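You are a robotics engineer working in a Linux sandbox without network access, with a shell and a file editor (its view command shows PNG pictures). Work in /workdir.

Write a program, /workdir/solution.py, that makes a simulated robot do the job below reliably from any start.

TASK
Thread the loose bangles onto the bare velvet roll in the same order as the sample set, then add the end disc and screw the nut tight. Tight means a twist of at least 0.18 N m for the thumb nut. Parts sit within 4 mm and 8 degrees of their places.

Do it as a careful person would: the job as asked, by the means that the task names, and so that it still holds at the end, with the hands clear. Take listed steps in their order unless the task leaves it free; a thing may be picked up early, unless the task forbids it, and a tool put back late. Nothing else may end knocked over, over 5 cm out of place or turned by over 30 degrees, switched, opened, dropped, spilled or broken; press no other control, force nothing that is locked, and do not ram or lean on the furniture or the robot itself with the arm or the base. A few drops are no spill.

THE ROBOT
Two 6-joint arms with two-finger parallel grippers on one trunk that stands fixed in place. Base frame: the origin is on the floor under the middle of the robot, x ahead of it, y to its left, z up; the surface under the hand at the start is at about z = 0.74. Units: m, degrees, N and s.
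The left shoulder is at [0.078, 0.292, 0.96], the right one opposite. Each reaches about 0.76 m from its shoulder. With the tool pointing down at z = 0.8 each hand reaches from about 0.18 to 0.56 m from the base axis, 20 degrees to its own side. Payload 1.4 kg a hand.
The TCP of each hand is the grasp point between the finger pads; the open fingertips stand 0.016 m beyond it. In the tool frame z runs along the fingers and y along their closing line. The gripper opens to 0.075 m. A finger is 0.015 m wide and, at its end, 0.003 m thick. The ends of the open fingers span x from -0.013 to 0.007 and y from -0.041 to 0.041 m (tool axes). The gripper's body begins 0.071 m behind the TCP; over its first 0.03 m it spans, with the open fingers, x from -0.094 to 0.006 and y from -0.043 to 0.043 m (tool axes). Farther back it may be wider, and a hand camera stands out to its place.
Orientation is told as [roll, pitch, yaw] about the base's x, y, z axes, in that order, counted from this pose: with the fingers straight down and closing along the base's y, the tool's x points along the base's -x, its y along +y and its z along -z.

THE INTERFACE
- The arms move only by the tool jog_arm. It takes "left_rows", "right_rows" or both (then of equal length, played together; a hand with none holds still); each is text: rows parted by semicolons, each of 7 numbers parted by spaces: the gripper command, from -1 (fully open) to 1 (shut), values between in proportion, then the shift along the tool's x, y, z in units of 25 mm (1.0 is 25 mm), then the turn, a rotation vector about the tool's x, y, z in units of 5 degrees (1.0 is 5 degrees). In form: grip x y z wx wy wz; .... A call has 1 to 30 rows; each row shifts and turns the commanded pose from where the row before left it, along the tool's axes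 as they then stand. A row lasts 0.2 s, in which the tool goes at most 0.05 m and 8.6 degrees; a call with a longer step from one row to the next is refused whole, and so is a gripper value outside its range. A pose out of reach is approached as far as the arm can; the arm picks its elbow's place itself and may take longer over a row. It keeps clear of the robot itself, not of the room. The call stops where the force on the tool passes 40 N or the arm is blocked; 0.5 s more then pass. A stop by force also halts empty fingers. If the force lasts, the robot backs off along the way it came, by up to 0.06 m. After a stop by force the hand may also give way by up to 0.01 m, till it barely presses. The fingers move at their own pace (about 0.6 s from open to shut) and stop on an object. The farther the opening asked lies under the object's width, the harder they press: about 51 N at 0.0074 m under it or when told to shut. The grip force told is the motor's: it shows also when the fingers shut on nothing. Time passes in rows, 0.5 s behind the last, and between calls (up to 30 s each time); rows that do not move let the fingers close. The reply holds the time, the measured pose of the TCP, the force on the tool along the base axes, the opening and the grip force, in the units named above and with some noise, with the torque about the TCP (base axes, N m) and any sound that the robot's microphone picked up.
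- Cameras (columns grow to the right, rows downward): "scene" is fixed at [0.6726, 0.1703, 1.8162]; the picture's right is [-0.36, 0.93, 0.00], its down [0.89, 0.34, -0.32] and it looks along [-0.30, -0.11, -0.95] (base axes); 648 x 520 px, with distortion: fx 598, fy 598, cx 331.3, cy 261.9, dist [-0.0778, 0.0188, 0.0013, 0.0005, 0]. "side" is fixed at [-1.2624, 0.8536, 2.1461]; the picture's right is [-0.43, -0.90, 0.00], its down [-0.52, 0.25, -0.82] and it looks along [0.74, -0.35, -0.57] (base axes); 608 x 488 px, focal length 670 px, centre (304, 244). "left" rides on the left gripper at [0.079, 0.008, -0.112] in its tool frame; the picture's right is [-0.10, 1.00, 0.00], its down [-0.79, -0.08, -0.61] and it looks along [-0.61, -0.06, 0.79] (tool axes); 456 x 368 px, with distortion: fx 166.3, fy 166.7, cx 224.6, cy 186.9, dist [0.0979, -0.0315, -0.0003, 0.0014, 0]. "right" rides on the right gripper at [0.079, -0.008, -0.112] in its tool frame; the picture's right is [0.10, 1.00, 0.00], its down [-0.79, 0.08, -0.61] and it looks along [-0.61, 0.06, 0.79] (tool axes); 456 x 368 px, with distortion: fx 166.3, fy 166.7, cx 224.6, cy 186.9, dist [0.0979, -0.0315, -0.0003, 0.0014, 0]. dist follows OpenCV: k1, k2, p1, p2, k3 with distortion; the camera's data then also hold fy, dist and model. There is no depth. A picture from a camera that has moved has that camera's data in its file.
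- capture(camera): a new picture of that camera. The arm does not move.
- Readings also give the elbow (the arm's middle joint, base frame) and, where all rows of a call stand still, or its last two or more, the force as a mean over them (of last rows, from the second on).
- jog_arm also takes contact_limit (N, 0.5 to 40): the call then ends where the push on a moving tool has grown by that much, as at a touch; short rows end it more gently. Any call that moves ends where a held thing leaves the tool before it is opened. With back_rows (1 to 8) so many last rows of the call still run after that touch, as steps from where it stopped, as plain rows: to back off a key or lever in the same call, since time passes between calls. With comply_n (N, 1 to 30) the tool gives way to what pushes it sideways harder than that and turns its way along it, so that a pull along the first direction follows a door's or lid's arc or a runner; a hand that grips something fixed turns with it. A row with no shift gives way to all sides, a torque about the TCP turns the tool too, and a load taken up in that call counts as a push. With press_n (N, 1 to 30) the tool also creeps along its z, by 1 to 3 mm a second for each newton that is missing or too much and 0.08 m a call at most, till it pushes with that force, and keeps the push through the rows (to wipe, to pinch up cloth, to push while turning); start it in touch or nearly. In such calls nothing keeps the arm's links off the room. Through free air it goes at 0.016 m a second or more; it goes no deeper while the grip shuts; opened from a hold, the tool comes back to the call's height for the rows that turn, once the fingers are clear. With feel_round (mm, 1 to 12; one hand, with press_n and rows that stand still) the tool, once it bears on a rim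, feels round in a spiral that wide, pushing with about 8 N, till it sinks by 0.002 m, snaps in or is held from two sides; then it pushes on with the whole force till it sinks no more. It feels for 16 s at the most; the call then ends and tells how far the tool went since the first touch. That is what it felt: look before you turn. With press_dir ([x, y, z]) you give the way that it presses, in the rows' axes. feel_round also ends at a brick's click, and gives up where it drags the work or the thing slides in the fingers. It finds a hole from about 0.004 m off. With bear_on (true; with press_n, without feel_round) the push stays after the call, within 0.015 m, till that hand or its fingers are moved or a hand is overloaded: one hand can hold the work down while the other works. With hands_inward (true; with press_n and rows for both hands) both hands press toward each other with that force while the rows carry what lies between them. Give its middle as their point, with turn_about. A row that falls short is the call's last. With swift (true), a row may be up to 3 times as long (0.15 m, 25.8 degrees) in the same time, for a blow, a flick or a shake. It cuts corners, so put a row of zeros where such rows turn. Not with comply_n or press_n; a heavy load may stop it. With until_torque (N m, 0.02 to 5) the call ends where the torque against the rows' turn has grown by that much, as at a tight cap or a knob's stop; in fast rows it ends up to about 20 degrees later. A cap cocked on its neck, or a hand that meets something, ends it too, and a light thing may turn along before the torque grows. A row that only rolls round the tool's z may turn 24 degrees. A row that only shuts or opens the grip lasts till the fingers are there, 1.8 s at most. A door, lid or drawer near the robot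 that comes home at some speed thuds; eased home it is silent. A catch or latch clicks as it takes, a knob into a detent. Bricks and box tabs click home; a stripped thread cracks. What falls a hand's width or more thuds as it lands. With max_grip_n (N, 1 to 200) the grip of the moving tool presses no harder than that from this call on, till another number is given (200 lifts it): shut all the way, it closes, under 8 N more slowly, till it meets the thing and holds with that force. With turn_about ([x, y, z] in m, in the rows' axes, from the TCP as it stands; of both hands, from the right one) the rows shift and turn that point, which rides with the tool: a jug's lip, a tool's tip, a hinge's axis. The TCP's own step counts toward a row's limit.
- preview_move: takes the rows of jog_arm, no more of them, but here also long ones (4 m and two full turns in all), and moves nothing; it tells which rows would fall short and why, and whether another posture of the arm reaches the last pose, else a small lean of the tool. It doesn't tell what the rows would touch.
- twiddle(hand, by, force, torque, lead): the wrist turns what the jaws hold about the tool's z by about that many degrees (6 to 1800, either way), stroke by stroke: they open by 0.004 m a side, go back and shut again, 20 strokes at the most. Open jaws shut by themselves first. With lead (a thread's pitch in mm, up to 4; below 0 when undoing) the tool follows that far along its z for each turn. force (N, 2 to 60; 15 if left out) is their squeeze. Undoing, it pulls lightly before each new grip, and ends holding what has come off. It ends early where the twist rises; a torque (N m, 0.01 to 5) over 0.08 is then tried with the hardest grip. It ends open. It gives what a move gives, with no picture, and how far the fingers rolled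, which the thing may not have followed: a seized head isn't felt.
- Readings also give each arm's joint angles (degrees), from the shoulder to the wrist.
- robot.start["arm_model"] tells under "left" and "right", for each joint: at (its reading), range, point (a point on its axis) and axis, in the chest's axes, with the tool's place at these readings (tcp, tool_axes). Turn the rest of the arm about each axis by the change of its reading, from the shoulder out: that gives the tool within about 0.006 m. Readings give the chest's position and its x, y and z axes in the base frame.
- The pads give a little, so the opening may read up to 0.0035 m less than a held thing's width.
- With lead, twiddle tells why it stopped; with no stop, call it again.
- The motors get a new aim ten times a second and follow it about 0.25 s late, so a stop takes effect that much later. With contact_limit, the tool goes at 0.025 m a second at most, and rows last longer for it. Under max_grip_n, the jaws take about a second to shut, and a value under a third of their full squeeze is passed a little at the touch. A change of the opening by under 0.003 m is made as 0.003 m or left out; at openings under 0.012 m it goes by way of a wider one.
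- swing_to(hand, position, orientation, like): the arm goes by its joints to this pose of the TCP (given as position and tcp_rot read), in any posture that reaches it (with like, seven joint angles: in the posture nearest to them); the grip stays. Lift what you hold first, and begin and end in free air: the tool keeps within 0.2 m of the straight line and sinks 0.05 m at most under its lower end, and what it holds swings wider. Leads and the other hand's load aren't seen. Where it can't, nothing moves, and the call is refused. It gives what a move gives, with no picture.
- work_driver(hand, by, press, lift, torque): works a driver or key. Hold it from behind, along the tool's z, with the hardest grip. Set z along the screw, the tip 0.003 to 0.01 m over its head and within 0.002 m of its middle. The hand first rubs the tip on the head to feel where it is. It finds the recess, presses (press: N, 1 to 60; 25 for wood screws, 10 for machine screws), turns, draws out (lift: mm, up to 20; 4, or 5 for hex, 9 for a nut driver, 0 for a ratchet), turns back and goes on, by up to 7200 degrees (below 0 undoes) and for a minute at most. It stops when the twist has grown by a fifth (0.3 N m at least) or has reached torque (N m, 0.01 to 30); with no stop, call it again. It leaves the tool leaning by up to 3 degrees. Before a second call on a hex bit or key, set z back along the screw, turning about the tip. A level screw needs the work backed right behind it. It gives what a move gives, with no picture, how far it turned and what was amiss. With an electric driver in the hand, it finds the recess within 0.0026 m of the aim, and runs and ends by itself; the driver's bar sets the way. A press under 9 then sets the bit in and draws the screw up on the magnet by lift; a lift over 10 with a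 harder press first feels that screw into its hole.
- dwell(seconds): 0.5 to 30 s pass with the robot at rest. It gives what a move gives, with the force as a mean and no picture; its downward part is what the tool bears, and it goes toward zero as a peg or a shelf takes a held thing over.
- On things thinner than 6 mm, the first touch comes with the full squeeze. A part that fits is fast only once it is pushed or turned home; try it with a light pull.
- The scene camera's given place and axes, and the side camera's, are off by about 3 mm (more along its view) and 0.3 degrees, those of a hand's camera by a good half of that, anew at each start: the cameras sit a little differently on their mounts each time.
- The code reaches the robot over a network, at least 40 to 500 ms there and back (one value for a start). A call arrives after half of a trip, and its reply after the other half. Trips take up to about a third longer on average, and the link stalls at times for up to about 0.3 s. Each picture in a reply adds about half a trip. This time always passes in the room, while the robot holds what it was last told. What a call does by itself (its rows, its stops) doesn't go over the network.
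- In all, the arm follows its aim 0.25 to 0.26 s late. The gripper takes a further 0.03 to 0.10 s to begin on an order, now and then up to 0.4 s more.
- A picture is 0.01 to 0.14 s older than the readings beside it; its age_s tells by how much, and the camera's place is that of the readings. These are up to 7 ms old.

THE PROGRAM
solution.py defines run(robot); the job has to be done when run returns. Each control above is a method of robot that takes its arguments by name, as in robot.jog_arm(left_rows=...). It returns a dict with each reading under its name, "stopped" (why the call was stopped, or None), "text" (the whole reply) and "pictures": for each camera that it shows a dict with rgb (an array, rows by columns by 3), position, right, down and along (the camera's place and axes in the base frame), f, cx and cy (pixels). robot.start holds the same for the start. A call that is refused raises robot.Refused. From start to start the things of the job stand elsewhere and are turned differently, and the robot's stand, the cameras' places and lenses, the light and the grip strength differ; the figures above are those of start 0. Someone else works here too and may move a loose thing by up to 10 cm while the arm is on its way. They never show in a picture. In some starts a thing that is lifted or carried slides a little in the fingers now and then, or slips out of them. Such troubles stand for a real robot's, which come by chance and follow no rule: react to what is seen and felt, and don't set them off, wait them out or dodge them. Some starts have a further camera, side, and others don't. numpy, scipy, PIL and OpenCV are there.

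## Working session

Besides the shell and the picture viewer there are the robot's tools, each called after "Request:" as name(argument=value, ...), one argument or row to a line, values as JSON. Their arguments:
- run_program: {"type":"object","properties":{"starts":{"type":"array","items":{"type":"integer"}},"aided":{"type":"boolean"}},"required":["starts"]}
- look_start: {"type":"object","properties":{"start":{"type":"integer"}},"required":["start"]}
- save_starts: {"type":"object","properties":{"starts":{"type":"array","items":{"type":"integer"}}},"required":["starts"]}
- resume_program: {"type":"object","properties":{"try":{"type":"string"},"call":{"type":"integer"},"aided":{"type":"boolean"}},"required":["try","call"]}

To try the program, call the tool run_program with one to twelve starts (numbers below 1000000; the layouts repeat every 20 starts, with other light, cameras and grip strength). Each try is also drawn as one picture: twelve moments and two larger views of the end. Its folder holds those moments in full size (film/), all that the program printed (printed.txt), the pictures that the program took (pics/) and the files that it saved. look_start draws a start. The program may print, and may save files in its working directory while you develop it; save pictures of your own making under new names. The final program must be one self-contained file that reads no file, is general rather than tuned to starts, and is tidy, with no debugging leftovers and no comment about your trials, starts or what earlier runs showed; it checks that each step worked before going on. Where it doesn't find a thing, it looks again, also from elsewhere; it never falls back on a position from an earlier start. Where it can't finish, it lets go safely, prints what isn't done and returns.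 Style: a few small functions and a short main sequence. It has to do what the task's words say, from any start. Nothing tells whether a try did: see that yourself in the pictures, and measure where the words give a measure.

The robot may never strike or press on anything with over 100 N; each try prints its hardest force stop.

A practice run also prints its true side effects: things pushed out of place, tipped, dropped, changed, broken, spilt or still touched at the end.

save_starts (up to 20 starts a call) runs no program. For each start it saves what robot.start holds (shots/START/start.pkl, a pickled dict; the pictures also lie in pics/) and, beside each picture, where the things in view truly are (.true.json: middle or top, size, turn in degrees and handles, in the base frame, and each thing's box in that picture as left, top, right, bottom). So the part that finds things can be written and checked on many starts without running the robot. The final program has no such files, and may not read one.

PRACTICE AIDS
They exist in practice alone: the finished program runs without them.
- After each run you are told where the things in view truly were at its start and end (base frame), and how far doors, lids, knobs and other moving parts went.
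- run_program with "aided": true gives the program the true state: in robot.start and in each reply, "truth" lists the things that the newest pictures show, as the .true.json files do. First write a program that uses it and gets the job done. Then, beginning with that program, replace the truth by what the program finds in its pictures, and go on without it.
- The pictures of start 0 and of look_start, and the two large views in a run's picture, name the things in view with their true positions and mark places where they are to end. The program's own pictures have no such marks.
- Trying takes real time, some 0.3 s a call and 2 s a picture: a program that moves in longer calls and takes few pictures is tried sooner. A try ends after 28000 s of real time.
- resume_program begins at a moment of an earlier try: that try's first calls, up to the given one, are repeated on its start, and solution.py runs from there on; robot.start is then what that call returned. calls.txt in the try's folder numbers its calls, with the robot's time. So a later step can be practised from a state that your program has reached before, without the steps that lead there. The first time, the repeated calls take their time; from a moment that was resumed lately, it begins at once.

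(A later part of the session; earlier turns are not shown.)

```bash
cd /workdir; cat src/40_world.py src/50_arm.py
```

```text
# ---------------------------------------------------------------- map and self-calibration

# How far an arm's readings may be off: six joint offsets, two sags, the mount, the camera's place and turn.
DOUBT = np.array([0.5, 1, 1, 3.5, 2, 3.5, 0.5, 0.4] + [0.01] * 3 + [0.002] * 3 + [0.2] * 3)
PLAY = np.array([0.06, 0.06, 0.06, 0.1, 0.1, 0.1])  # degrees of backlash


class Thing:
    """A part or a stand on the map; its place is kept in the world's filter."""

    def __init__(self, world, sight):
        self.world, self.slot = world, len(world.state) + np.arange(3)
        self.votes, self.checked = Counter({sight.kind: 0}), False
        self.blocked = []  # closing lines along which the fingers did not get down beside it
        world.state, world.cover = np.append(world.state, sight.centre), np.pad(world.cover, (0, 3))
        self.put(sight.centre)

    @property
    def kind(self):
        return self.votes.most_common(1)[0][0]

    @property
    def place(self):
        return self.world.state[self.slot]

    @property
    def axis(self):
        return unit(self.tilts) if angle(unit(self.tilts), UP) > 5 else UP

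    def put(self, place):
        """Forget where it was: it lies about here, on the board or the table, or hangs on the roll."""
        loose = self.kind in HEIGHT
        cover = self.world.cover
        cover[self.slot] = cover[:, self.slot] = 0
        cover[self.slot, self.slot] = np.square([0.05, 0.05, 0.007 if loose else 0.0005])
        low = BOARD + (HEIGHT[self.kind] / 2 - 0.002 if loose else 0)
        self.world.state[self.slot] = [*place[:2], place[2] if loose and place[2] > BOARD + 0.1 else low]
        self.tilts = 1e-6 * UP  # weighted sum of the axes seen

    def loosen(self, by):
        """Let the next pictures count for more than the earlier ones."""
        self.world.cover[self.slot, self.slot] += by ** 2
        self.tilts = unit(self.tilts) * 0.1


class World:
    """One Kalman filter for both arms' errors and the places of all things seen."""

    def __init__(self):
        self.state, self.cover = np.zeros(2 * len(DOUBT)), np.diag(np.tile(DOUBT, 2) ** 2)
        self.things, self.stands, self.vacated = [], {}, []
        self.stack, self.parts = (), ()  # the parts on the roll, and all that belong there
        self.caught = None  # a bangle that hangs aslant on the roll
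        self.shifts = itertools.cycle([0, 1, -1])  # each tour of the table looks from other places

    def screens(self):
        return [(stand(*(self.stack if kind == "roll" else FULL)), thing.place, UP) for kind, thing in self.stands.items()]

    def match(self, sights, reach):
        """Pair sights with the things on the map; what is not on it yet is added."""
        pairs = {}
        for sight in sights:
            def distance(thing):
                return apart(thing.place, sight.centre) * (1 if thing.kind == sight.kind else reach / 0.035)

            thing = min(self.things, key=distance, default=None)
            if thing is None or distance(thing) > reach:
                thing = Thing(self, sight)
                self.things.append(thing)
            pairs.setdefault(thing, sight)
        return pairs

    def take_in(self, view, pairs):
        """Learn from what one picture shows; the nearer a thing, the more its kind and tilt count."""
        points = []
        for thing, sight in pairs.items():
            weight = (sight.quality * 0.3 / np.linalg.norm(sight.centre - view.eye)) ** 3
            thing.votes[sight.kind] += weight
            for height in [0.0, ROLL_TOP] if sight.kind == "roll" else [0.0]:
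                points.append((thing, height, view.axes.T @ (sight.centre + height * sight.axis - view.eye)))
            if sight.kind == thing.kind:
                thing.tilts = thing.tilts + weight * sight.axis
        if points:
            self.update(view.arm, view.q, points)

    def update(self, arm, q, sights):
        """Take in points seen from joint angles `q`: (thing, height above its place, point in the camera's frame)."""
        state = self.state
        self.cover[arm.slot[:6], arm.slot[:6]] += 0.02 ** 2  # the offsets change a little with the posture
        for _ in range(3):
            trials = state[arm.slot] + np.vstack([0 * DOUBT, np.diag(DOUBT * 1e-3)])
            eyes, axes = arm.camera(q, trials)
            H, miss = np.zeros((len(sights), 3, len(state))), np.zeros((len(sights), 3))
            noise = np.zeros((len(sights), 3, len(sights), 3))
            for i, (thing, height, point) in enumerate(sights):
                expected = apply(axes.transpose(0, 2, 1), state[thing.slot] + height * UP - eyes)
                H[i][:, arm.slot] = (expected[1:] - expected[0]).T / (DOUBT * 1e-3)
                H[i][:, thing.slot], miss[i] = axes[0].T, point - expected[0]
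                far, depth = np.linalg.norm(point), dict(nut=0.04, pearl=0.025, ruby=0.02, sample=0.03).get(thing.kind, 0.01)
                own = (0.0003 ** 2 + (0.002 * far) ** 2) * np.eye(3) + depth ** 2 * (1 + (far / 0.25) ** 2) * np.outer(point, point)
                noise[i, :, i] = own * max(1, miss[i] @ np.linalg.solve(own, miss[i]) / 9 if state is not self.state else 1)
            H, noise = H.reshape(-1, len(state)), noise.reshape(miss.size, -1)
            play = H[:, arm.slot[:6]] * PLAY
            gain = np.linalg.solve(H @ self.cover @ H.T + noise + play @ play.T, H @ self.cover).T
            state = self.state + gain @ (miss.ravel() + H @ (state - self.state))
        self.state, self.cover = state, self.cover - gain @ H @ self.cover
        self.cover = (self.cover + self.cover.T) / 2


# ---------------------------------------------------------------- arms

OPEN = 0.075
TRAVEL = 1.0  # height at which the hands pass over everything
LAG = np.array([0.001, -0.0015, -0.006])  # the aim's usual lead over a settled hand: outward, sideways and up
RUN_UP = np.array([1.5, -2.5, -2.5, 3.0, 0, 0])  # degrees; more than the joints' friction holds back


Held = namedtuple("Held", "kind centre lean")  # a part's middle in the tool's frame, and the lean at which it is level


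class Setback(Exception):
    """A step did not work, and may be tried again."""


class Arm:
    """One arm. Joint angles are as the motors read them; places and axes are true ones."""

    def __init__(self, robot, side, world):
        self.robot, self.side, self.world = robot, side, world
        self.out = 1 if side == "left" else -1
        self.slot = np.arange(len(DOUBT)) + len(DOUBT) * (side == "right")
        self.chain = Chain(robot.start["arm_model"][side], np.array(robot.start["chest position"]))
        self.read(robot.start)
        (p, R), (eye, axes) = self.chain.pose(self.q), camera_pose(robot.start["pictures"][side])
        self.mount = R.T @ (eye - p), R.T @ axes
        self.aim, self.gap = self.q, OPEN
        self.lag, self.settled = LAG, 0
        self.held = None
        self.other, self.parked = None, False

    def read(self, reply):
        self.reply = {key[len(self.side) + 1:]: value for key, value in reply.items() if key.startswith(self.side)}
        roll, pitch, yaw = self.reply["tcp_rot"]
        self.q = self.chain.angles(np.array(self.reply["position"]), tool_axes(yaw, -pitch, roll))

    def offsets(self, q, errors):
        reach = (apart(self.chain.pose(q)[0], self.chain.shoulder) - 0.35) / 0.15
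        return errors[..., :6] + errors[..., 6:8] @ np.eye(6)[1:3] * reach[..., None]

    def true(self, q, errors=None):
        errors = self.world.state[self.slot] if errors is None else errors
        p, R = self.chain.pose(q + self.offsets(q, errors))
        return p + errors[..., 8:11], R

    def camera(self, q, errors=None):
        errors = self.world.state[self.slot] if errors is None else errors
        p, R = self.true(q, errors)
        return p + apply(R, self.mount[0] + errors[..., 11:14]), R @ self.mount[1] @ turn(errors[..., 14:17])

    def angles(self, p, R):
        errors = self.world.state[self.slot]
        q = self.chain.angles(p - errors[8:11], R)
        return q - self.offsets(np.nan_to_num(q) - errors[:6], errors)

    def picture(self):
        return dict(self.robot.capture(camera=self.side)["pictures"][self.side], gap=self.reply["finger_gap"])

    def look(self):
        return View(self.picture(), self)

    def send(self, aims, **options):
        """Run through joint aims, in rows short enough for jog_arm; returns why it stopped, if it did."""
        aims = np.vstack([self.aim, aims]).clip(self.chain.low + 0.2, self.chain.high - 0.2)
        if np.isnan(aims).any():
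            raise Setback("a pose is out of reach")
        counts = (abs(np.diff(aims, axis=0)) @ [1.5, 1.3, 1.2, 1, 1, 1] / 8.2).astype(int) + 1
        aims = np.vstack([self.aim] + [np.linspace(a, b, n + 1)[1:] for a, b, n in zip(aims, aims[1:], counts)])
        p, R = self.chain.pose(aims[:31])
        back = R[:-1].transpose(0, 2, 1)
        rows = np.column_stack([np.full(len(back), 1 - 2 * self.gap / OPEN), apply(back, np.diff(p, axis=0)) / 0.025,
                                Rotation.from_matrix(back @ R[1:]).as_rotvec(degrees=True) / 5])
        text = ";".join(" ".join(f"{value:.5f}" for value in row) for row in rows)
        reply = self.robot.jog_arm(**{self.side + "_rows": text}, **options)
        self.read(reply)
        stopped, done = reply["stopped"], len(rows)
        if not stopped and "out of reach" in reply["text"]:  # the robot has cut its aim short; tell it where the arm is
            stopped = "it would meet the robot or leave its reach"
            with contextlib.suppress(self.robot.Refused):
                self.robot.swing_to(hand=self.side, position=self.reply["position"], orientation=self.reply["tcp_rot"])
        self.aim = self.q if stopped else aims[done]
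        if stopped and "left the tool" in stopped:  # a light grip is also told as lost; the next picture settles it
            stopped, done = None, np.linalg.norm(aims[:done] - self.q, axis=1).argmin()
        return stopped or (self.send(aims[done + 1:], **options) if done + 1 < len(aims) else None)

    def follow(self, aims):
        stopped = self.send(aims)
        if stopped:
            raise Setback(f"the {self.side} arm stopped: {stopped}")

    def settle(self, p, R, within=1.0):
        """Come down onto a pose with a run-up in each joint, so that friction leaves about the same lag as last time."""
        facing = turn(UP, heading(p - self.chain.shoulder))
        for _ in range(6):
            self.follow(self.angles(p + facing @ self.lag, R) + np.array([1, 1, 0.6, 0.3, 0.1, 0, 0])[:, None] * RUN_UP)
            here, axes = self.true(self.q)
            miss = p + R @ GRIP - here - axes @ GRIP
            self.settled += 1
            self.lag = (self.lag + miss @ facing * max(0.3, 0.8 / self.settled ** 0.5)).clip(LAG - 0.009, LAG + 0.009)
            dbg('settle', self, miss)
            if np.linalg.norm(miss * [1, 1, 0.15]) < within:
                break

    def sink(self, depth):
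        """Go on straight down from a settled pose; returns how far the hand went."""
        p, R = self.true(self.q)
        self.follow(self.aim - self.angles(p, R) + self.angles(p - np.linspace(0, depth, 7)[1:, None] * UP, R))
        return p[2] - self.true(self.q)[0][2]

    def slide(self, by):
        """Shift the hand along a straight line."""
        p, R = self.true(self.q)
        self.follow(self.angles(p + np.linspace(0, 1, 5)[1:, None] * by, R))

    def grip(self, *gaps):
        """The fingers overshoot a long step, so a gentle grip is made in several."""
        for self.gap in gaps:
            self.send([self.aim] * 2)

    def column(self, p, R):
        """Joint angles from a pose straight up to the height of travel, leaning outward as far as the reach needs."""
        rise = np.maximum(TRAVEL - p[..., 2], 0)[..., None, None] * np.linspace(0, 1, 7)[:, None]
        tips = turn(np.cross(unit((p - self.chain.shoulder) * [1, 1, 0]), UP)[..., None, :], np.arange(0, 60, 2.5))
        q = self.angles(p[..., None, None, :] + rise[..., None] * UP, (tips @ R[..., None, :, :])[..., None, :, :, :])
        least = np.argmax(self.chain.margin(q) > 2, axis=-1)
        return np.take_along_axis(q, least[..., None, None], axis=-2)[..., 0, :]

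    def visit(self, p, R, alone=True):
        """Up, across and down to a pose; as a rule once the other arm is out of the way."""
        if alone and not self.other.parked:
            self.other.park()
        self.parked, self.settled, self.lag = False, 0, self.lag.clip(LAG - 0.004, LAG + 0.004)
        here, axes = self.true(self.q)
        near = np.linalg.norm(p - here) < 0.02 and Rotation.from_matrix(axes.T @ R).magnitude() < 0.3
        self.follow([self.angles(p, R)] if near else np.vstack([self.column(here, axes), self.column(p, R)[::-1]]))

    def park(self):
        rest = self.angles(np.array([0.23, 0.45 * self.out, 1.14]), tool_axes(30 * self.out, 45))
        self.follow(np.vstack([self.column(*self.true(self.q)), rest]))
        self.parked = True


# ---------------------------------------------------------------- planning

GRIP = np.array([0.001, 0, 0.012])  # the point of the tool that goes onto a part's axis
TIPS = np.array([[0.007, 0, 0.016], [-0.009, 0, 0.016]])  # the corners of the fingers' ends
FINGER = [(-0.009, 0.0395, 0.012, 0.004), (0.003, 0.0395, 0.012, 0.004), (-0.02, 0.044, -0.01, 0.009), (0, 0.044, -0.01, 0.008),
          (-0.04, 0.046, -0.03, 0.01), (-0.005, 0.046, -0.035, 0.012), (-0.075, 0.05, -0.06, 0.016),
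          (-0.04, 0.05, -0.06, 0.016), (-0.005, 0.05, -0.06, 0.016), (-0.07, 0.02, -0.098, 0.028), (-0.02, 0.02, -0.098, 0.028)]
HAND = np.array([(x, side * y, z, r) for x, y, z, r in FINGER for side in (1, -1)]
                + [(0.04, 0, -0.12, 0.025), (0.085, 0, -0.12, 0.022), (-0.044, 0, -0.166, 0.045)])  # balls that fill the hand
HOVER = 0.04
STEP = 12  # degrees of the nut's turn between two readings of the twist
YAWS, LEANS = np.arange(-100.0, 101, 10), np.append(np.arange(-20.0, 36, 4), np.arange(36, 70, 6))


def hand_balls(arm, q, errors=None):
    """Centres and radii of balls that fill the hand, the wrist and the forearm at joint angles `q`."""
    q = np.nan_to_num(q)
    p, R = arm.true(q, errors)
    wrist = p + apply(R, arm.chain.wrist)
    elbow, end, read = arm.chain.joints(q)
    links = [wrist + apply(R @ turn(UP, -q[..., 5]), -0.055 * X)] + [wrist - read + end + (elbow - end) * t for t in (0, 0.25, 0.5)]
    centres = [p[..., None, :] + HAND[:, :3] @ np.swapaxes(R, -1, -2), np.stack(links, -2)]
    return np.concatenate(centres, axis=-2), np.append(HAND[:, 3], [0.04, 0.036, 0.032, 0.032])


def beside(points, place, radius, top):
    """Distance from an upright cylinder."""
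    return np.maximum(apart(points, place) - radius, points[..., 2] - top)


def from_robot(arm, points):
    """Distance from the robot's platform and from the arm's own base."""
    return np.minimum(np.linalg.norm((abs(points) - PLATFORM).clip(0), axis=-1), beside(points, arm.chain.shoulder, 0.06, 1.02))


def from_stands(world, points, skip):
    """Distance from the roll, the sample set and its card."""
    gaps = [beside(points, thing.place, 0.056, BOARD + BASE_TOP) + 0.008 for thing in world.stands.values()]
    gaps += [beside(points, thing.place, 0.031, BOARD + 0.193) for thing in world.stands.values() if thing is not skip]
    gaps += [beside(points, world.stands["sample"].place + [-0.062, y, 0], 0.012, BOARD + 0.045) + 0.008 for y in (-0.025, 0, 0.025)]
    return np.min(gaps, axis=0)


def clearance(arm, q, skip=None):
    """Room round the hand at joint angles `q`: to what is fixed or tall, and to the loose parts.

    The robot keeps clear of itself by its readings, so the hand needs room where it is read to be, too.
    The room to both sides of the work is not known, and the arm stays out of it.
    """
    (balls, radii), read = hand_balls(arm, q), hand_balls(arm, q, 0 * DOUBT)[0]
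    fixed = [from_robot(arm, balls), from_robot(arm, read) - 0.007, from_stands(arm.world, balls, skip),
             balls[..., 2] - BOARD + (radii < 0.02), np.maximum(0.55, abs(balls[..., :1, 1] + balls[..., 1:2, 1]) / 2 + 0.14) - abs(balls[..., 1])]
    loose = [beside(balls, thing.place, SHAPES[thing.kind].corner[:, 0].max(), thing.place[2] + 0.015)
             for thing in arm.world.things if thing is not skip]
    return [(np.min(gaps + [balls[..., 0] * 0 + 1], axis=0) - radii).min(-1) for gaps in (fixed, loose)]


def merit(arm, p, R, skip=None, rise=HOVER):
    """How good these poses are, to be reached from straight above; far below zero where they will not do."""
    q = np.concatenate([arm.angles(p, R)[..., None, :], arm.column(p + rise * UP, R)], axis=-2)
    margin = np.minimum(arm.chain.margin(q[..., 0, :]), arm.chain.margin(arm.angles(p + rise * UP, R)))
    fixed, loose = (gaps.min(-1) for gaps in clearance(arm, q, skip))
    value = np.minimum(margin, 12) / 12 + np.minimum(fixed, 0.025) * 100 + np.minimum(loose, 0.008) * 200 - abs(q[..., 0, 5]) / 150
    return value - 100 * ((margin < 2.5) | (arm.chain.margin(q).min(-1) < 1) | (fixed < 0.002))


def hidden(arm, p, R, centre, skip):
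    """The share of a part that the platform or a stand hides from the camera of a hand hovering over it."""
    eye, rim = (p + HOVER * UP + apply(R, arm.mount[0]))[..., None, None, :], centre + 0.028 * circle(6)[:, None]
    rays = rim + (eye - rim) * np.linspace(0.15, 0.9, 10)[:, None]
    return (np.minimum(from_robot(arm, rays), from_stands(arm.world, rays, skip)) < 0.001).any(-1).mean(-1)


def holding(kind, centre, axis, R):
    """Where the tool stands when it holds a part, with the fingertips just off the ground."""
    slope = abs(R[..., 2, 1]) * 0.01
    up = dict(ruby=0.004, nut=0.002).get(kind, -0.0005) + slope - HEIGHT[kind] / 2 - (axis @ R @ (TIPS - GRIP).T).min(-1)
    return centre - apply(R, GRIP) + up[..., None] * axis


def grasps(arm, kind, centre, axis=UP, skip=None, rise=HOVER, blocked=()):
    """For each lean, the best orientation in which to hold a part at this place, and its merit.

    The fingers close level; above all on a bangle that hangs on the roll, which would else be pressed against it.
    """
    R = frame(axis) @ tool_axes(heading(centre - arm.chain.shoulder) + YAWS, LEANS[:, None])
    p = holding(kind, centre, axis, R)
    value = merit(arm, p, R, skip, rise) - 6 * hidden(arm, p, R, centre, skip) - (20 if centre[2] > BOARD + 0.1 else 2) * abs(R[..., 2, 1])
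    value -= sum(25 * (R[..., 1] @ line) ** 8 for line in blocked)
    return R[np.arange(len(R)), value.argmax(1)], value.max(1)


def plan_pick(arms, thing):
    """Merit, arm and orientation for taking a part; if at all possible such that this hand can put it on the roll."""
    kind, roll, options = thing.kind, thing.world.stands["roll"], []
    for arm in arms:
        R, here = grasps(arm, kind, thing.place, thing.axis, roll if thing.place[2] > BOARD + 0.1 else thing, blocked=thing.blocked)
        there = grasps(arm, kind, roll.place + (STUD_TOP - 0.04 * (kind in BANGLES)) * UP, UP, roll, 0.05)[1]
        value = here + np.where((there > -50) & (abs(LEANS - 16) <= 16), there, -20) - abs(LEANS - 16) / 20 - (LEANS - 32).clip(0) / 4
        options.append((value.max(), arm, R[value.argmax()]))
    return max(options, key=lambda option: option[0])


def plan_carry(arm, centre, lean, skip=None, rise=HOVER):
    """Merit and yaw for holding the part in the hand at this place."""
    yaws = heading(centre - arm.chain.shoulder) + YAWS
    R = tool_axes(yaws, lean)
    p = centre - apply(R, arm.held.centre)
    value = merit(arm, p, R, skip, rise) - 6 * hidden(arm, p, R, centre, skip)
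    return value.max(), yaws[value.argmax()]


def plan_watch(arm, p, R):
    """Merit and pose for the other hand, to see the top of the roll across this hand's line of sight."""
    other, top = arm.other, arm.world.stands["roll"].place + ROLL_TOP * UP
    axes = tool_axes(heading(top - other.chain.shoulder) + YAWS, 28.0)
    backs = np.arange(0.12, 0.26, 0.02)[:, None]
    places = top + 0.07 * UP - backs[..., None] * unit(axes[..., 2] * [1, 1, 0])
    axes = np.broadcast_to(axes, (*places.shape, 3))
    mine, radii = hand_balls(arm, arm.angles(p + np.array([0, 0.03, 0.06])[:, None] * UP, R))
    theirs = hand_balls(other, other.angles(places, axes))[0][..., None, None, :]
    gap = (np.linalg.norm(theirs - mine, axis=-1) - radii - radii[:, None, None]).min((-1, -2, -3))
    across = abs(unit(axes[..., 2] * [1, 1, 0]) @ R[:, 1])
    value = merit(other, places, axes, rise=0) + 6 * across - 15 * backs - 100 * ((gap < 0.035) | (across < 0.6))
    value -= 3 * hidden(other, places - HOVER * UP, axes, top - 0.1 * UP, arm.world.stands["roll"])
    best = np.unravel_index(value.argmax(), value.shape)
    return value[best], places[best], axes[best]


def plan_strokes(arms, nut):
    """Arm and orientations, in clockwise steps, of a wide stroke round the nut."""
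    options = []
    for arm in arms:
        for lean in LEANS[abs(LEANS - 16) <= 16]:
            R = tool_axes(heading(nut - arm.chain.shoulder) + np.arange(96, -97, -STEP), lean)
            value = merit(arm, holding("nut", nut, UP, R), R, arm.world.stands["roll"], 0.01)
            options += [(count + value[first:first + count].min() - lean / 8, arm, R[first:first + count])
                        for count in range(4, 11) for first in range(len(R) - count + 1)]
    return max(options, key=lambda option: option[0])
```

```bash
cd /workdir; sed -n 1,330p src/60_job.py
```

```text
# ---------------------------------------------------------------- finding things

TOUR = [(0.27, 0.39, 10), (0.45, 0.39, 75), (0.40, 0.39, -40), (0.47, 0.25, -80),
        (0.36, 0.24, 35), (0.27, 0.20, -10), (0.44, 0.08, -95), (0.27, 0.04, -15)]


def tour(arms):
    """Pictures from all over the table."""
    shots, shift = [], next(arms[0].world.shifts)
    for arm in sorted(arms, key=lambda arm: arm.parked):
        for x, y, yaw in TOUR:
            place = np.array([x + 0.02 * shift, arm.out * (y - 0.04 * abs(shift)), TRAVEL])
            arm.visit(place, tool_axes(arm.out * (yaw + 12 * shift), 0))
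            shots.append((arm.picture(), arm))
    return shots


def calibrate(world, shots):
    """Learn the arms' errors from the coloured bangles, which show plainly even in a wrongly placed picture."""
    for view in itertools.starmap(View, shots):
        sights = [sight for sight in loose_parts(view, ["green"]) if sight.kind in HUES and sight.quality > 0.68]
        world.take_in(view, world.match(sights, 0.1))
    world.things.clear()


def map_stands(world, shots):
    for kind in sorted({"roll", "sample"} - set(world.stands)):
        seen = []
        for view in itertools.starmap(View, shots):
            view.screens = []
            sights = [recognise_stand(view, kind, guess) for guess in stand_guesses(view)]
            seen += [(sight, view) for sight in sights if sight.quality > 0.45]
        if seen:
            support = [sum(b.quality - 0.4 for b, _ in seen if apart(a.centre, b.centre) < 0.015) + a.quality for a, _ in seen]
            sight, view = seen[np.argmax(support)]
            world.stands[kind] = Thing(world, sight)
            world.take_in(view, {world.stands[kind]: sight})


def map_parts(world, shots):
    world.things.clear()
    for view in itertools.starmap(View, shots):
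        world.take_in(view, world.match(loose_parts(view), 0.05))
    dbg('map', world)


def survey(arms):
    """Learn the arms' errors, and put the stands and the loose parts on the map."""
    world = arms[0].world
    for _ in range(3):
        shots = tour(arms)
        calibrate(world, shots)
        map_stands(world, shots)
        if len(world.stands) == 2:
            return map_parts(world, shots)
    raise Setback("the roll or the sample set is not in sight")


def side_views(arms, thing):
    """Poses from which a stand shows from the side, the best first."""
    lean, height, back = dict(sample=(32.0, 0.14, 0.085), roll=(28.0, 0.225, 0.07))[thing.kind]
    options = []
    for arm in arms:
        R = tool_axes(heading(thing.place - arm.chain.shoulder) + YAWS, lean)
        p = thing.place + height * UP - back * unit(R[..., 2] * [1, 1, 0])
        values = merit(arm, p, R, rise=0) - 3 * hidden(arm, p - HOVER * UP, R, thing.place + 0.05 * UP, thing)
        options += [(value, arm, *pose) for value, *pose in zip(values, p, R) if value > -50]
    return [option[1:] for option in sorted(options, key=lambda option: -option[0])]


def find_stand(view, kind):
    """A stand as it shows in this picture; if it has been moved, the map is put right."""
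    world = view.arm.world
    thing, other = world.stands[kind], world.stands["roll" if kind == "sample" else "sample"]
    view.screens = [screen for screen in view.screens if (screen[1] != thing.place).any()]
    sight = fit_stand(view, kind, thing.place, world.stack, sway=1)
    if sight.quality < 0.5:
        guesses = [guess for guess in stand_guesses(view) if apart(guess, thing.place) < 0.12 and apart(guess, other.place) > 0.08]
        sight = max([sight] + [fit_stand(view, kind, guess, world.stack) for guess in guesses], key=lambda sight: sight.quality)
    dbg('stand', view, sight, thing)
    if sight.quality < 0.4:
        raise Setback(f"the {kind} does not show")
    if apart(sight.centre, thing.place) > 0.005:
        thing.put(sight.centre)
    return sight


def side_looks(arms, kind, watcher=None):
    """A stand as it shows from one side after another; a hand that is watching it looks first."""
    for rank in [None] * bool(watcher) + [0, 4, 8, 2, 6, 1]:
        with contextlib.suppress(Setback):
            arm = watcher
            if rank is not None:
                poses = side_views(arms, arms[0].world.stands[kind])
                if not poses:
                    return
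                arm, p, R = poses[rank % len(poses)]
                arm.visit(p, R)
            view = arm.look()
            yield view, find_stand(view, kind)


def read_sample(arms):
    """The order of the sample set, once two readings agree."""
    seen = []
    for view, sample in side_looks(arms, "sample"):
        order = read_stack(view, sample.centre, sample.axis)
        dbg('read', view, sample, order)
        if order and order in seen:
            return order
        seen.append(order)
    raise Setback("the sample set cannot be read")


# ---------------------------------------------------------------- taking and carrying parts

SQUEEZE = dict(disc=(0.063, 0.054), nut=(0.034, 0.023))


def inspect(arm, thing, R, least):
    """Hover over a part and look at it and its neighbours; if it shows less well than `least`, it is taken off the map."""
    world = arm.world
    arm.visit(holding(thing.kind, thing.place, thing.axis, R) + HOVER * UP, R)
    view = arm.look()
    own = recognise_tilted(view, thing.kind, thing.place)
    sights = loose_parts(view, known=[own])
    if own.quality > least and apart(own.centre, thing.place) < 0.012 and all(apart(own.centre, s.centre) > 0.035 for s in sights):
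        sights.append(own)
    pairs = world.match(sights, 0.05)
    for other, sight in pairs.items():
        if apart(other.place, sight.centre) > 0.01:
            other.put(sight.centre)
    thing.loosen(0.003)
    world.take_in(view, pairs)
    thing.checked = thing in pairs
    dbg('inspect', view, pairs.get(thing), thing)
    if not thing.checked:
        world.things.remove(thing)
    return thing.checked and pairs[thing].kind == thing.kind


def candidates(world, kind):
    """Parts taken to be of this kind; else those of which the map has more than the set needs."""
    surplus = Counter(thing.kind for thing in world.things) + Counter(world.stack) - Counter(world.parts)
    return ([thing for thing in world.things if thing.kind == kind]
            or [thing for thing in world.things if surplus[thing.kind] and not thing.checked])


def find_part(arms, kind):
    """A part of this kind, seen from close by; where the map has none, the table is searched anew."""
    world = arms[0].world
    for search in (False, True):
        if search:
            map_parts(world, tour(arms))
        for _ in range(6):
            plans = [(*plan_pick(arms, thing), thing) for thing in candidates(world, kind)]
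            plans = [plan for plan in plans if plan[0] > -50]
            if not plans:
                break
            _, arm, R, thing = max(plans, key=lambda plan: plan[0] + 10 * min(plan[3].votes[kind], 0.3))
            if inspect(arm, thing, R, 0.35) and thing.kind == kind:
                return thing
    raise Setback(f"no {kind} part is found within reach")


def pick(arms, thing):
    """Take a part from outside with a light grip, and lift it; returns the arm that holds it."""
    world, kind = thing.world, thing.kind
    value, arm, R = plan_pick(arms, thing)
    if value < -50:
        raise Setback(f"the {kind} part is out of reach")
    tilt = frame(thing.axis).T @ R
    arm.visit(holding(kind, thing.place, thing.axis, R) + HOVER * UP, R)
    for rise in (0.022, 0.006, 0):
        R = frame(thing.axis) @ tilt
        arm.settle(holding(kind, thing.place, thing.axis, R) + rise * thing.axis, R, 0.002 if rise == 0 else 1)
        view = arm.look()
        sight = Sight(kind, *fit(view, SHAPES[kind], thing.place, thing.axis, slack=0.005, sway=1 if kind == "nut" else 5))
        dbg('track', view, sight, thing)
        if sight.quality < 0.33 or apart(sight.centre, thing.place) > 0.008:
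            if thing in world.things:
                inspect(arm, thing, R, 0.5)
            raise Setback(f"the {kind} part is not where it was")
        thing.loosen(0.001)
        world.take_in(view, {thing: sight})
    dbg('grip', arm, thing)
    p, R = view.tool
    if np.linalg.norm((p - holding(kind, thing.place, thing.axis, R)) * [0.7, 0.7, 1]) > 0.005:
        thing.blocked.append(R[:, 1])
        raise Setback(f"the hand does not get to the {kind} part")
    arm.held = Held(kind, R.T @ (thing.place - p) * [1, 0, 1], np.degrees(np.arcsin(-R[:, 0] @ thing.axis)))
    arm.grip(*SQUEEZE.get(kind, (0.0655, 0.0618, 0.0582)))
    if thing in world.things:
        world.things.remove(thing)
        world.vacated.append(thing.place)
    arm.slide(HOVER * UP)
    see_held(arm, arm.look())
    return arm


def held_part(arm, shift=0.0, tip=0.0):
    """Shape, middle and axis of the part in the hand; a bangle gives in the grip."""
    (p, R), (kind, centre, lean) = arm.true(arm.q), arm.held
    shape = SHAPES[kind].squeezed(R[:, 1], min(1, arm.reply["finger_gap"] / 0.062) if kind in BANGLES else 1)
    return shape, p + R @ (centre + shift), R @ tool_axes(0, lean + tip)[2]


def see_held(arm, view):
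    """Measure how the part sits in the fingers, and return its middle; the nut is too small to show its tilt."""
    (p, R), kind = arm.true(arm.q), arm.held.kind
    sway, tips = (0.5, [0]) if kind == "nut" else (3, [-15, 0, 15])
    fits = [fit(view, *held_part(arm), slack=0.003, sway=sway)]
    if fits[0][2] < 0.5:
        shifts = 0.004 * X, -0.004 * X, 0.004 * UP
        fits += [fit(view, *held_part(arm, shift, tip), slack=0.005, sway=3 * sway) for shift in shifts for tip in tips]
    middle, axis, quality = max(fits, key=lambda found: found[2])
    dbg('held', view, Sight(kind, middle, axis, quality), arm)
    if quality < 0.35 or kind in SQUEEZE and view.gap < arm.gap + 0.0017:
        raise Setback(f"the {kind} part is not in the fingers")
    arm.held = Held(kind, R.T @ (middle - p), arm.held.lean if kind == "nut" else np.degrees(np.arcsin(-R[:, 0] @ axis)))
    return middle


def let_go(arm):
    arm.grip(OPEN)
    arm.held = None
    arm.follow(arm.column(*arm.true(arm.q)))


def free_spots(world):
    """Clear places on the board, between the roll and the parts that lie on it; nearest to the robot's middle first."""
    roll = world.stands["roll"].place
    ends = [thing.place for thing in world.things + [world.stands["sample"]]] + world.vacated
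    spots = np.array([roll + (end - roll) * share for end in ends for share in np.linspace(0.3, 1, 8)])
    room = np.min([apart(spots, thing.place) - (0.08 if thing.kind in HEIGHT else 0.12)
                   for thing in world.things + list(world.stands.values())], axis=0)
    spots = spots[room > 0] * [1, 1, 0] + BOARD * UP
    return spots[np.argsort(apart(spots, np.array([0.33, 0, 0])))]


def set_down(arm):
    """Lay the part in the hand on a clear place from which it can go onto the roll, or else where it came from."""
    world, kind, lean = arm.world, arm.held.kind, np.clip(arm.held.lean, -20, 36)
    thing = Thing(world, Sight(kind, world.vacated[-1], UP, 0))
    for spot in [*free_spots(world), world.vacated[-1]]:
        thing.put(spot)
        centre = thing.place + (0.002 + 0.03 * np.sin(np.radians(abs(arm.held.lean - lean)))) * UP
        value, yaw = plan_carry(arm, centre, lean)
        if value > -50 and (spot is world.vacated[-1] or plan_pick([arm, arm.other], thing)[0] > -5):
            R = tool_axes(yaw, lean)
            p = centre - R @ arm.held.centre
            dbg('set down', kind, arm.side, centre, lean)
            arm.visit(p + HOVER * UP, R)
            for rise in (0.015, 0.004, 0):
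                arm.settle(p + rise * UP, R)
            thing.votes[kind] = 1
            world.things.append(thing)
            return let_go(arm)
    raise Setback(f"there is no clear place for the {kind} part")


# ---------------------------------------------------------------- putting parts on the roll

def stack_height(world):
    """Where the bangles on the roll end, above its foot."""
    return 0.02 + sum(HEIGHT[kind] for kind in world.stack if kind in BANGLES)


def roll_top(view, last):
    """The roll itself, without the loosely seated bangles; where its top is hidden, it keeps its last lean."""
    world = view.arm.world
    last, sway = (last, 0.2) if last else (find_stand(view, "roll"), 1)
    view.screens = [screen for screen in view.screens if (screen[1] != world.stands["roll"].place).any()]
    if world.stack:
        high = stack_height(world) - BASE_TOP
        view.screens.append((tube(8, 33, high * 1000), last.centre + (BASE_TOP + high / 2) * last.axis, last.axis))
    shape = stand(*{"disc"} & set(world.stack))
    return Sight("roll", *fit(view, shape, last.centre, last.axis, slack=0.003, sway=sway, plain=False))


def see_across(arm, top, last):
    """The roll, and the part in this hand with its quality, as the other hand sees them; this hand sees the roll's `top` there."""
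    view, (p, R) = arm.other.look(), arm.true(arm.q)
    screens, (shape, middle, axis) = view.screens, held_part(arm)
    tips = [p + R @ [-0.003, side * (arm.reply["finger_gap"] / 2 + 0.003), 0.016] for side in (1, -1)]
    view.screens = screens + [(shape, middle, axis)] + [(FINGER_SHAPE, tip, -R[:, 2]) for tip in tips]
    roll = roll_top(view, last)
    shift = roll.centre + ROLL_TOP * roll.axis - top
    view.screens = screens + [(FINGER_SHAPE, tip + shift, -R[:, 2]) for tip in tips]
    return view, roll, Sight(arm.held.kind, *fit(view, shape, middle + shift, axis, slack=0.004, sway=2))


def sureness(view, point):
    """A camera is sure of a point only across its line of sight."""
    ray = unit(point - view.eye)
    level = unit(np.cross(ray, UP))
    return np.outer(level, level) + 0.03 * (np.eye(3) - 0.9 * np.outer(ray, ray))


def offsets(arm, watched):
    """Again and again: where the part in the hand is from the top of the roll, and whether all cameras agree on it."""
    own = other = None
    while True:
        view = arm.look()
        middle = see_held(arm, view)
        view.screens.append(held_part(arm))
        own = roll_top(view, own)
        top = own.centre + ROLL_TOP * own.axis
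        miss, sure = middle - top, not watched
        across = part = None
        if watched:
            across, other, part = see_across(arm, top, other)
            sure = min(own.quality, other.quality, part.quality) > 0.3
            if sure:
                mine, theirs = sureness(view, top), sureness(across, top)
                miss = np.linalg.solve(mine + theirs, mine @ miss + theirs @ (part.centre - other.centre - ROLL_TOP * other.axis))
        dbg('lower', view, own, miss, middle - top, across, other, part, arm)
        if own.quality < 0.3 or np.hypot(*miss[:2]) > 0.03:
            raise Setback(f"the roll is not under the {arm.held.kind} part")
        yield miss, sure


def centre_over(arm, yaw, height, within):
    """Bring the part in the hand onto the roll's axis, about this high over its top; returns how high it is.

    The other hand watches from the side, except for the nut, which the fingers hide from there.
    """
    kind, centre, lean = arm.held
```

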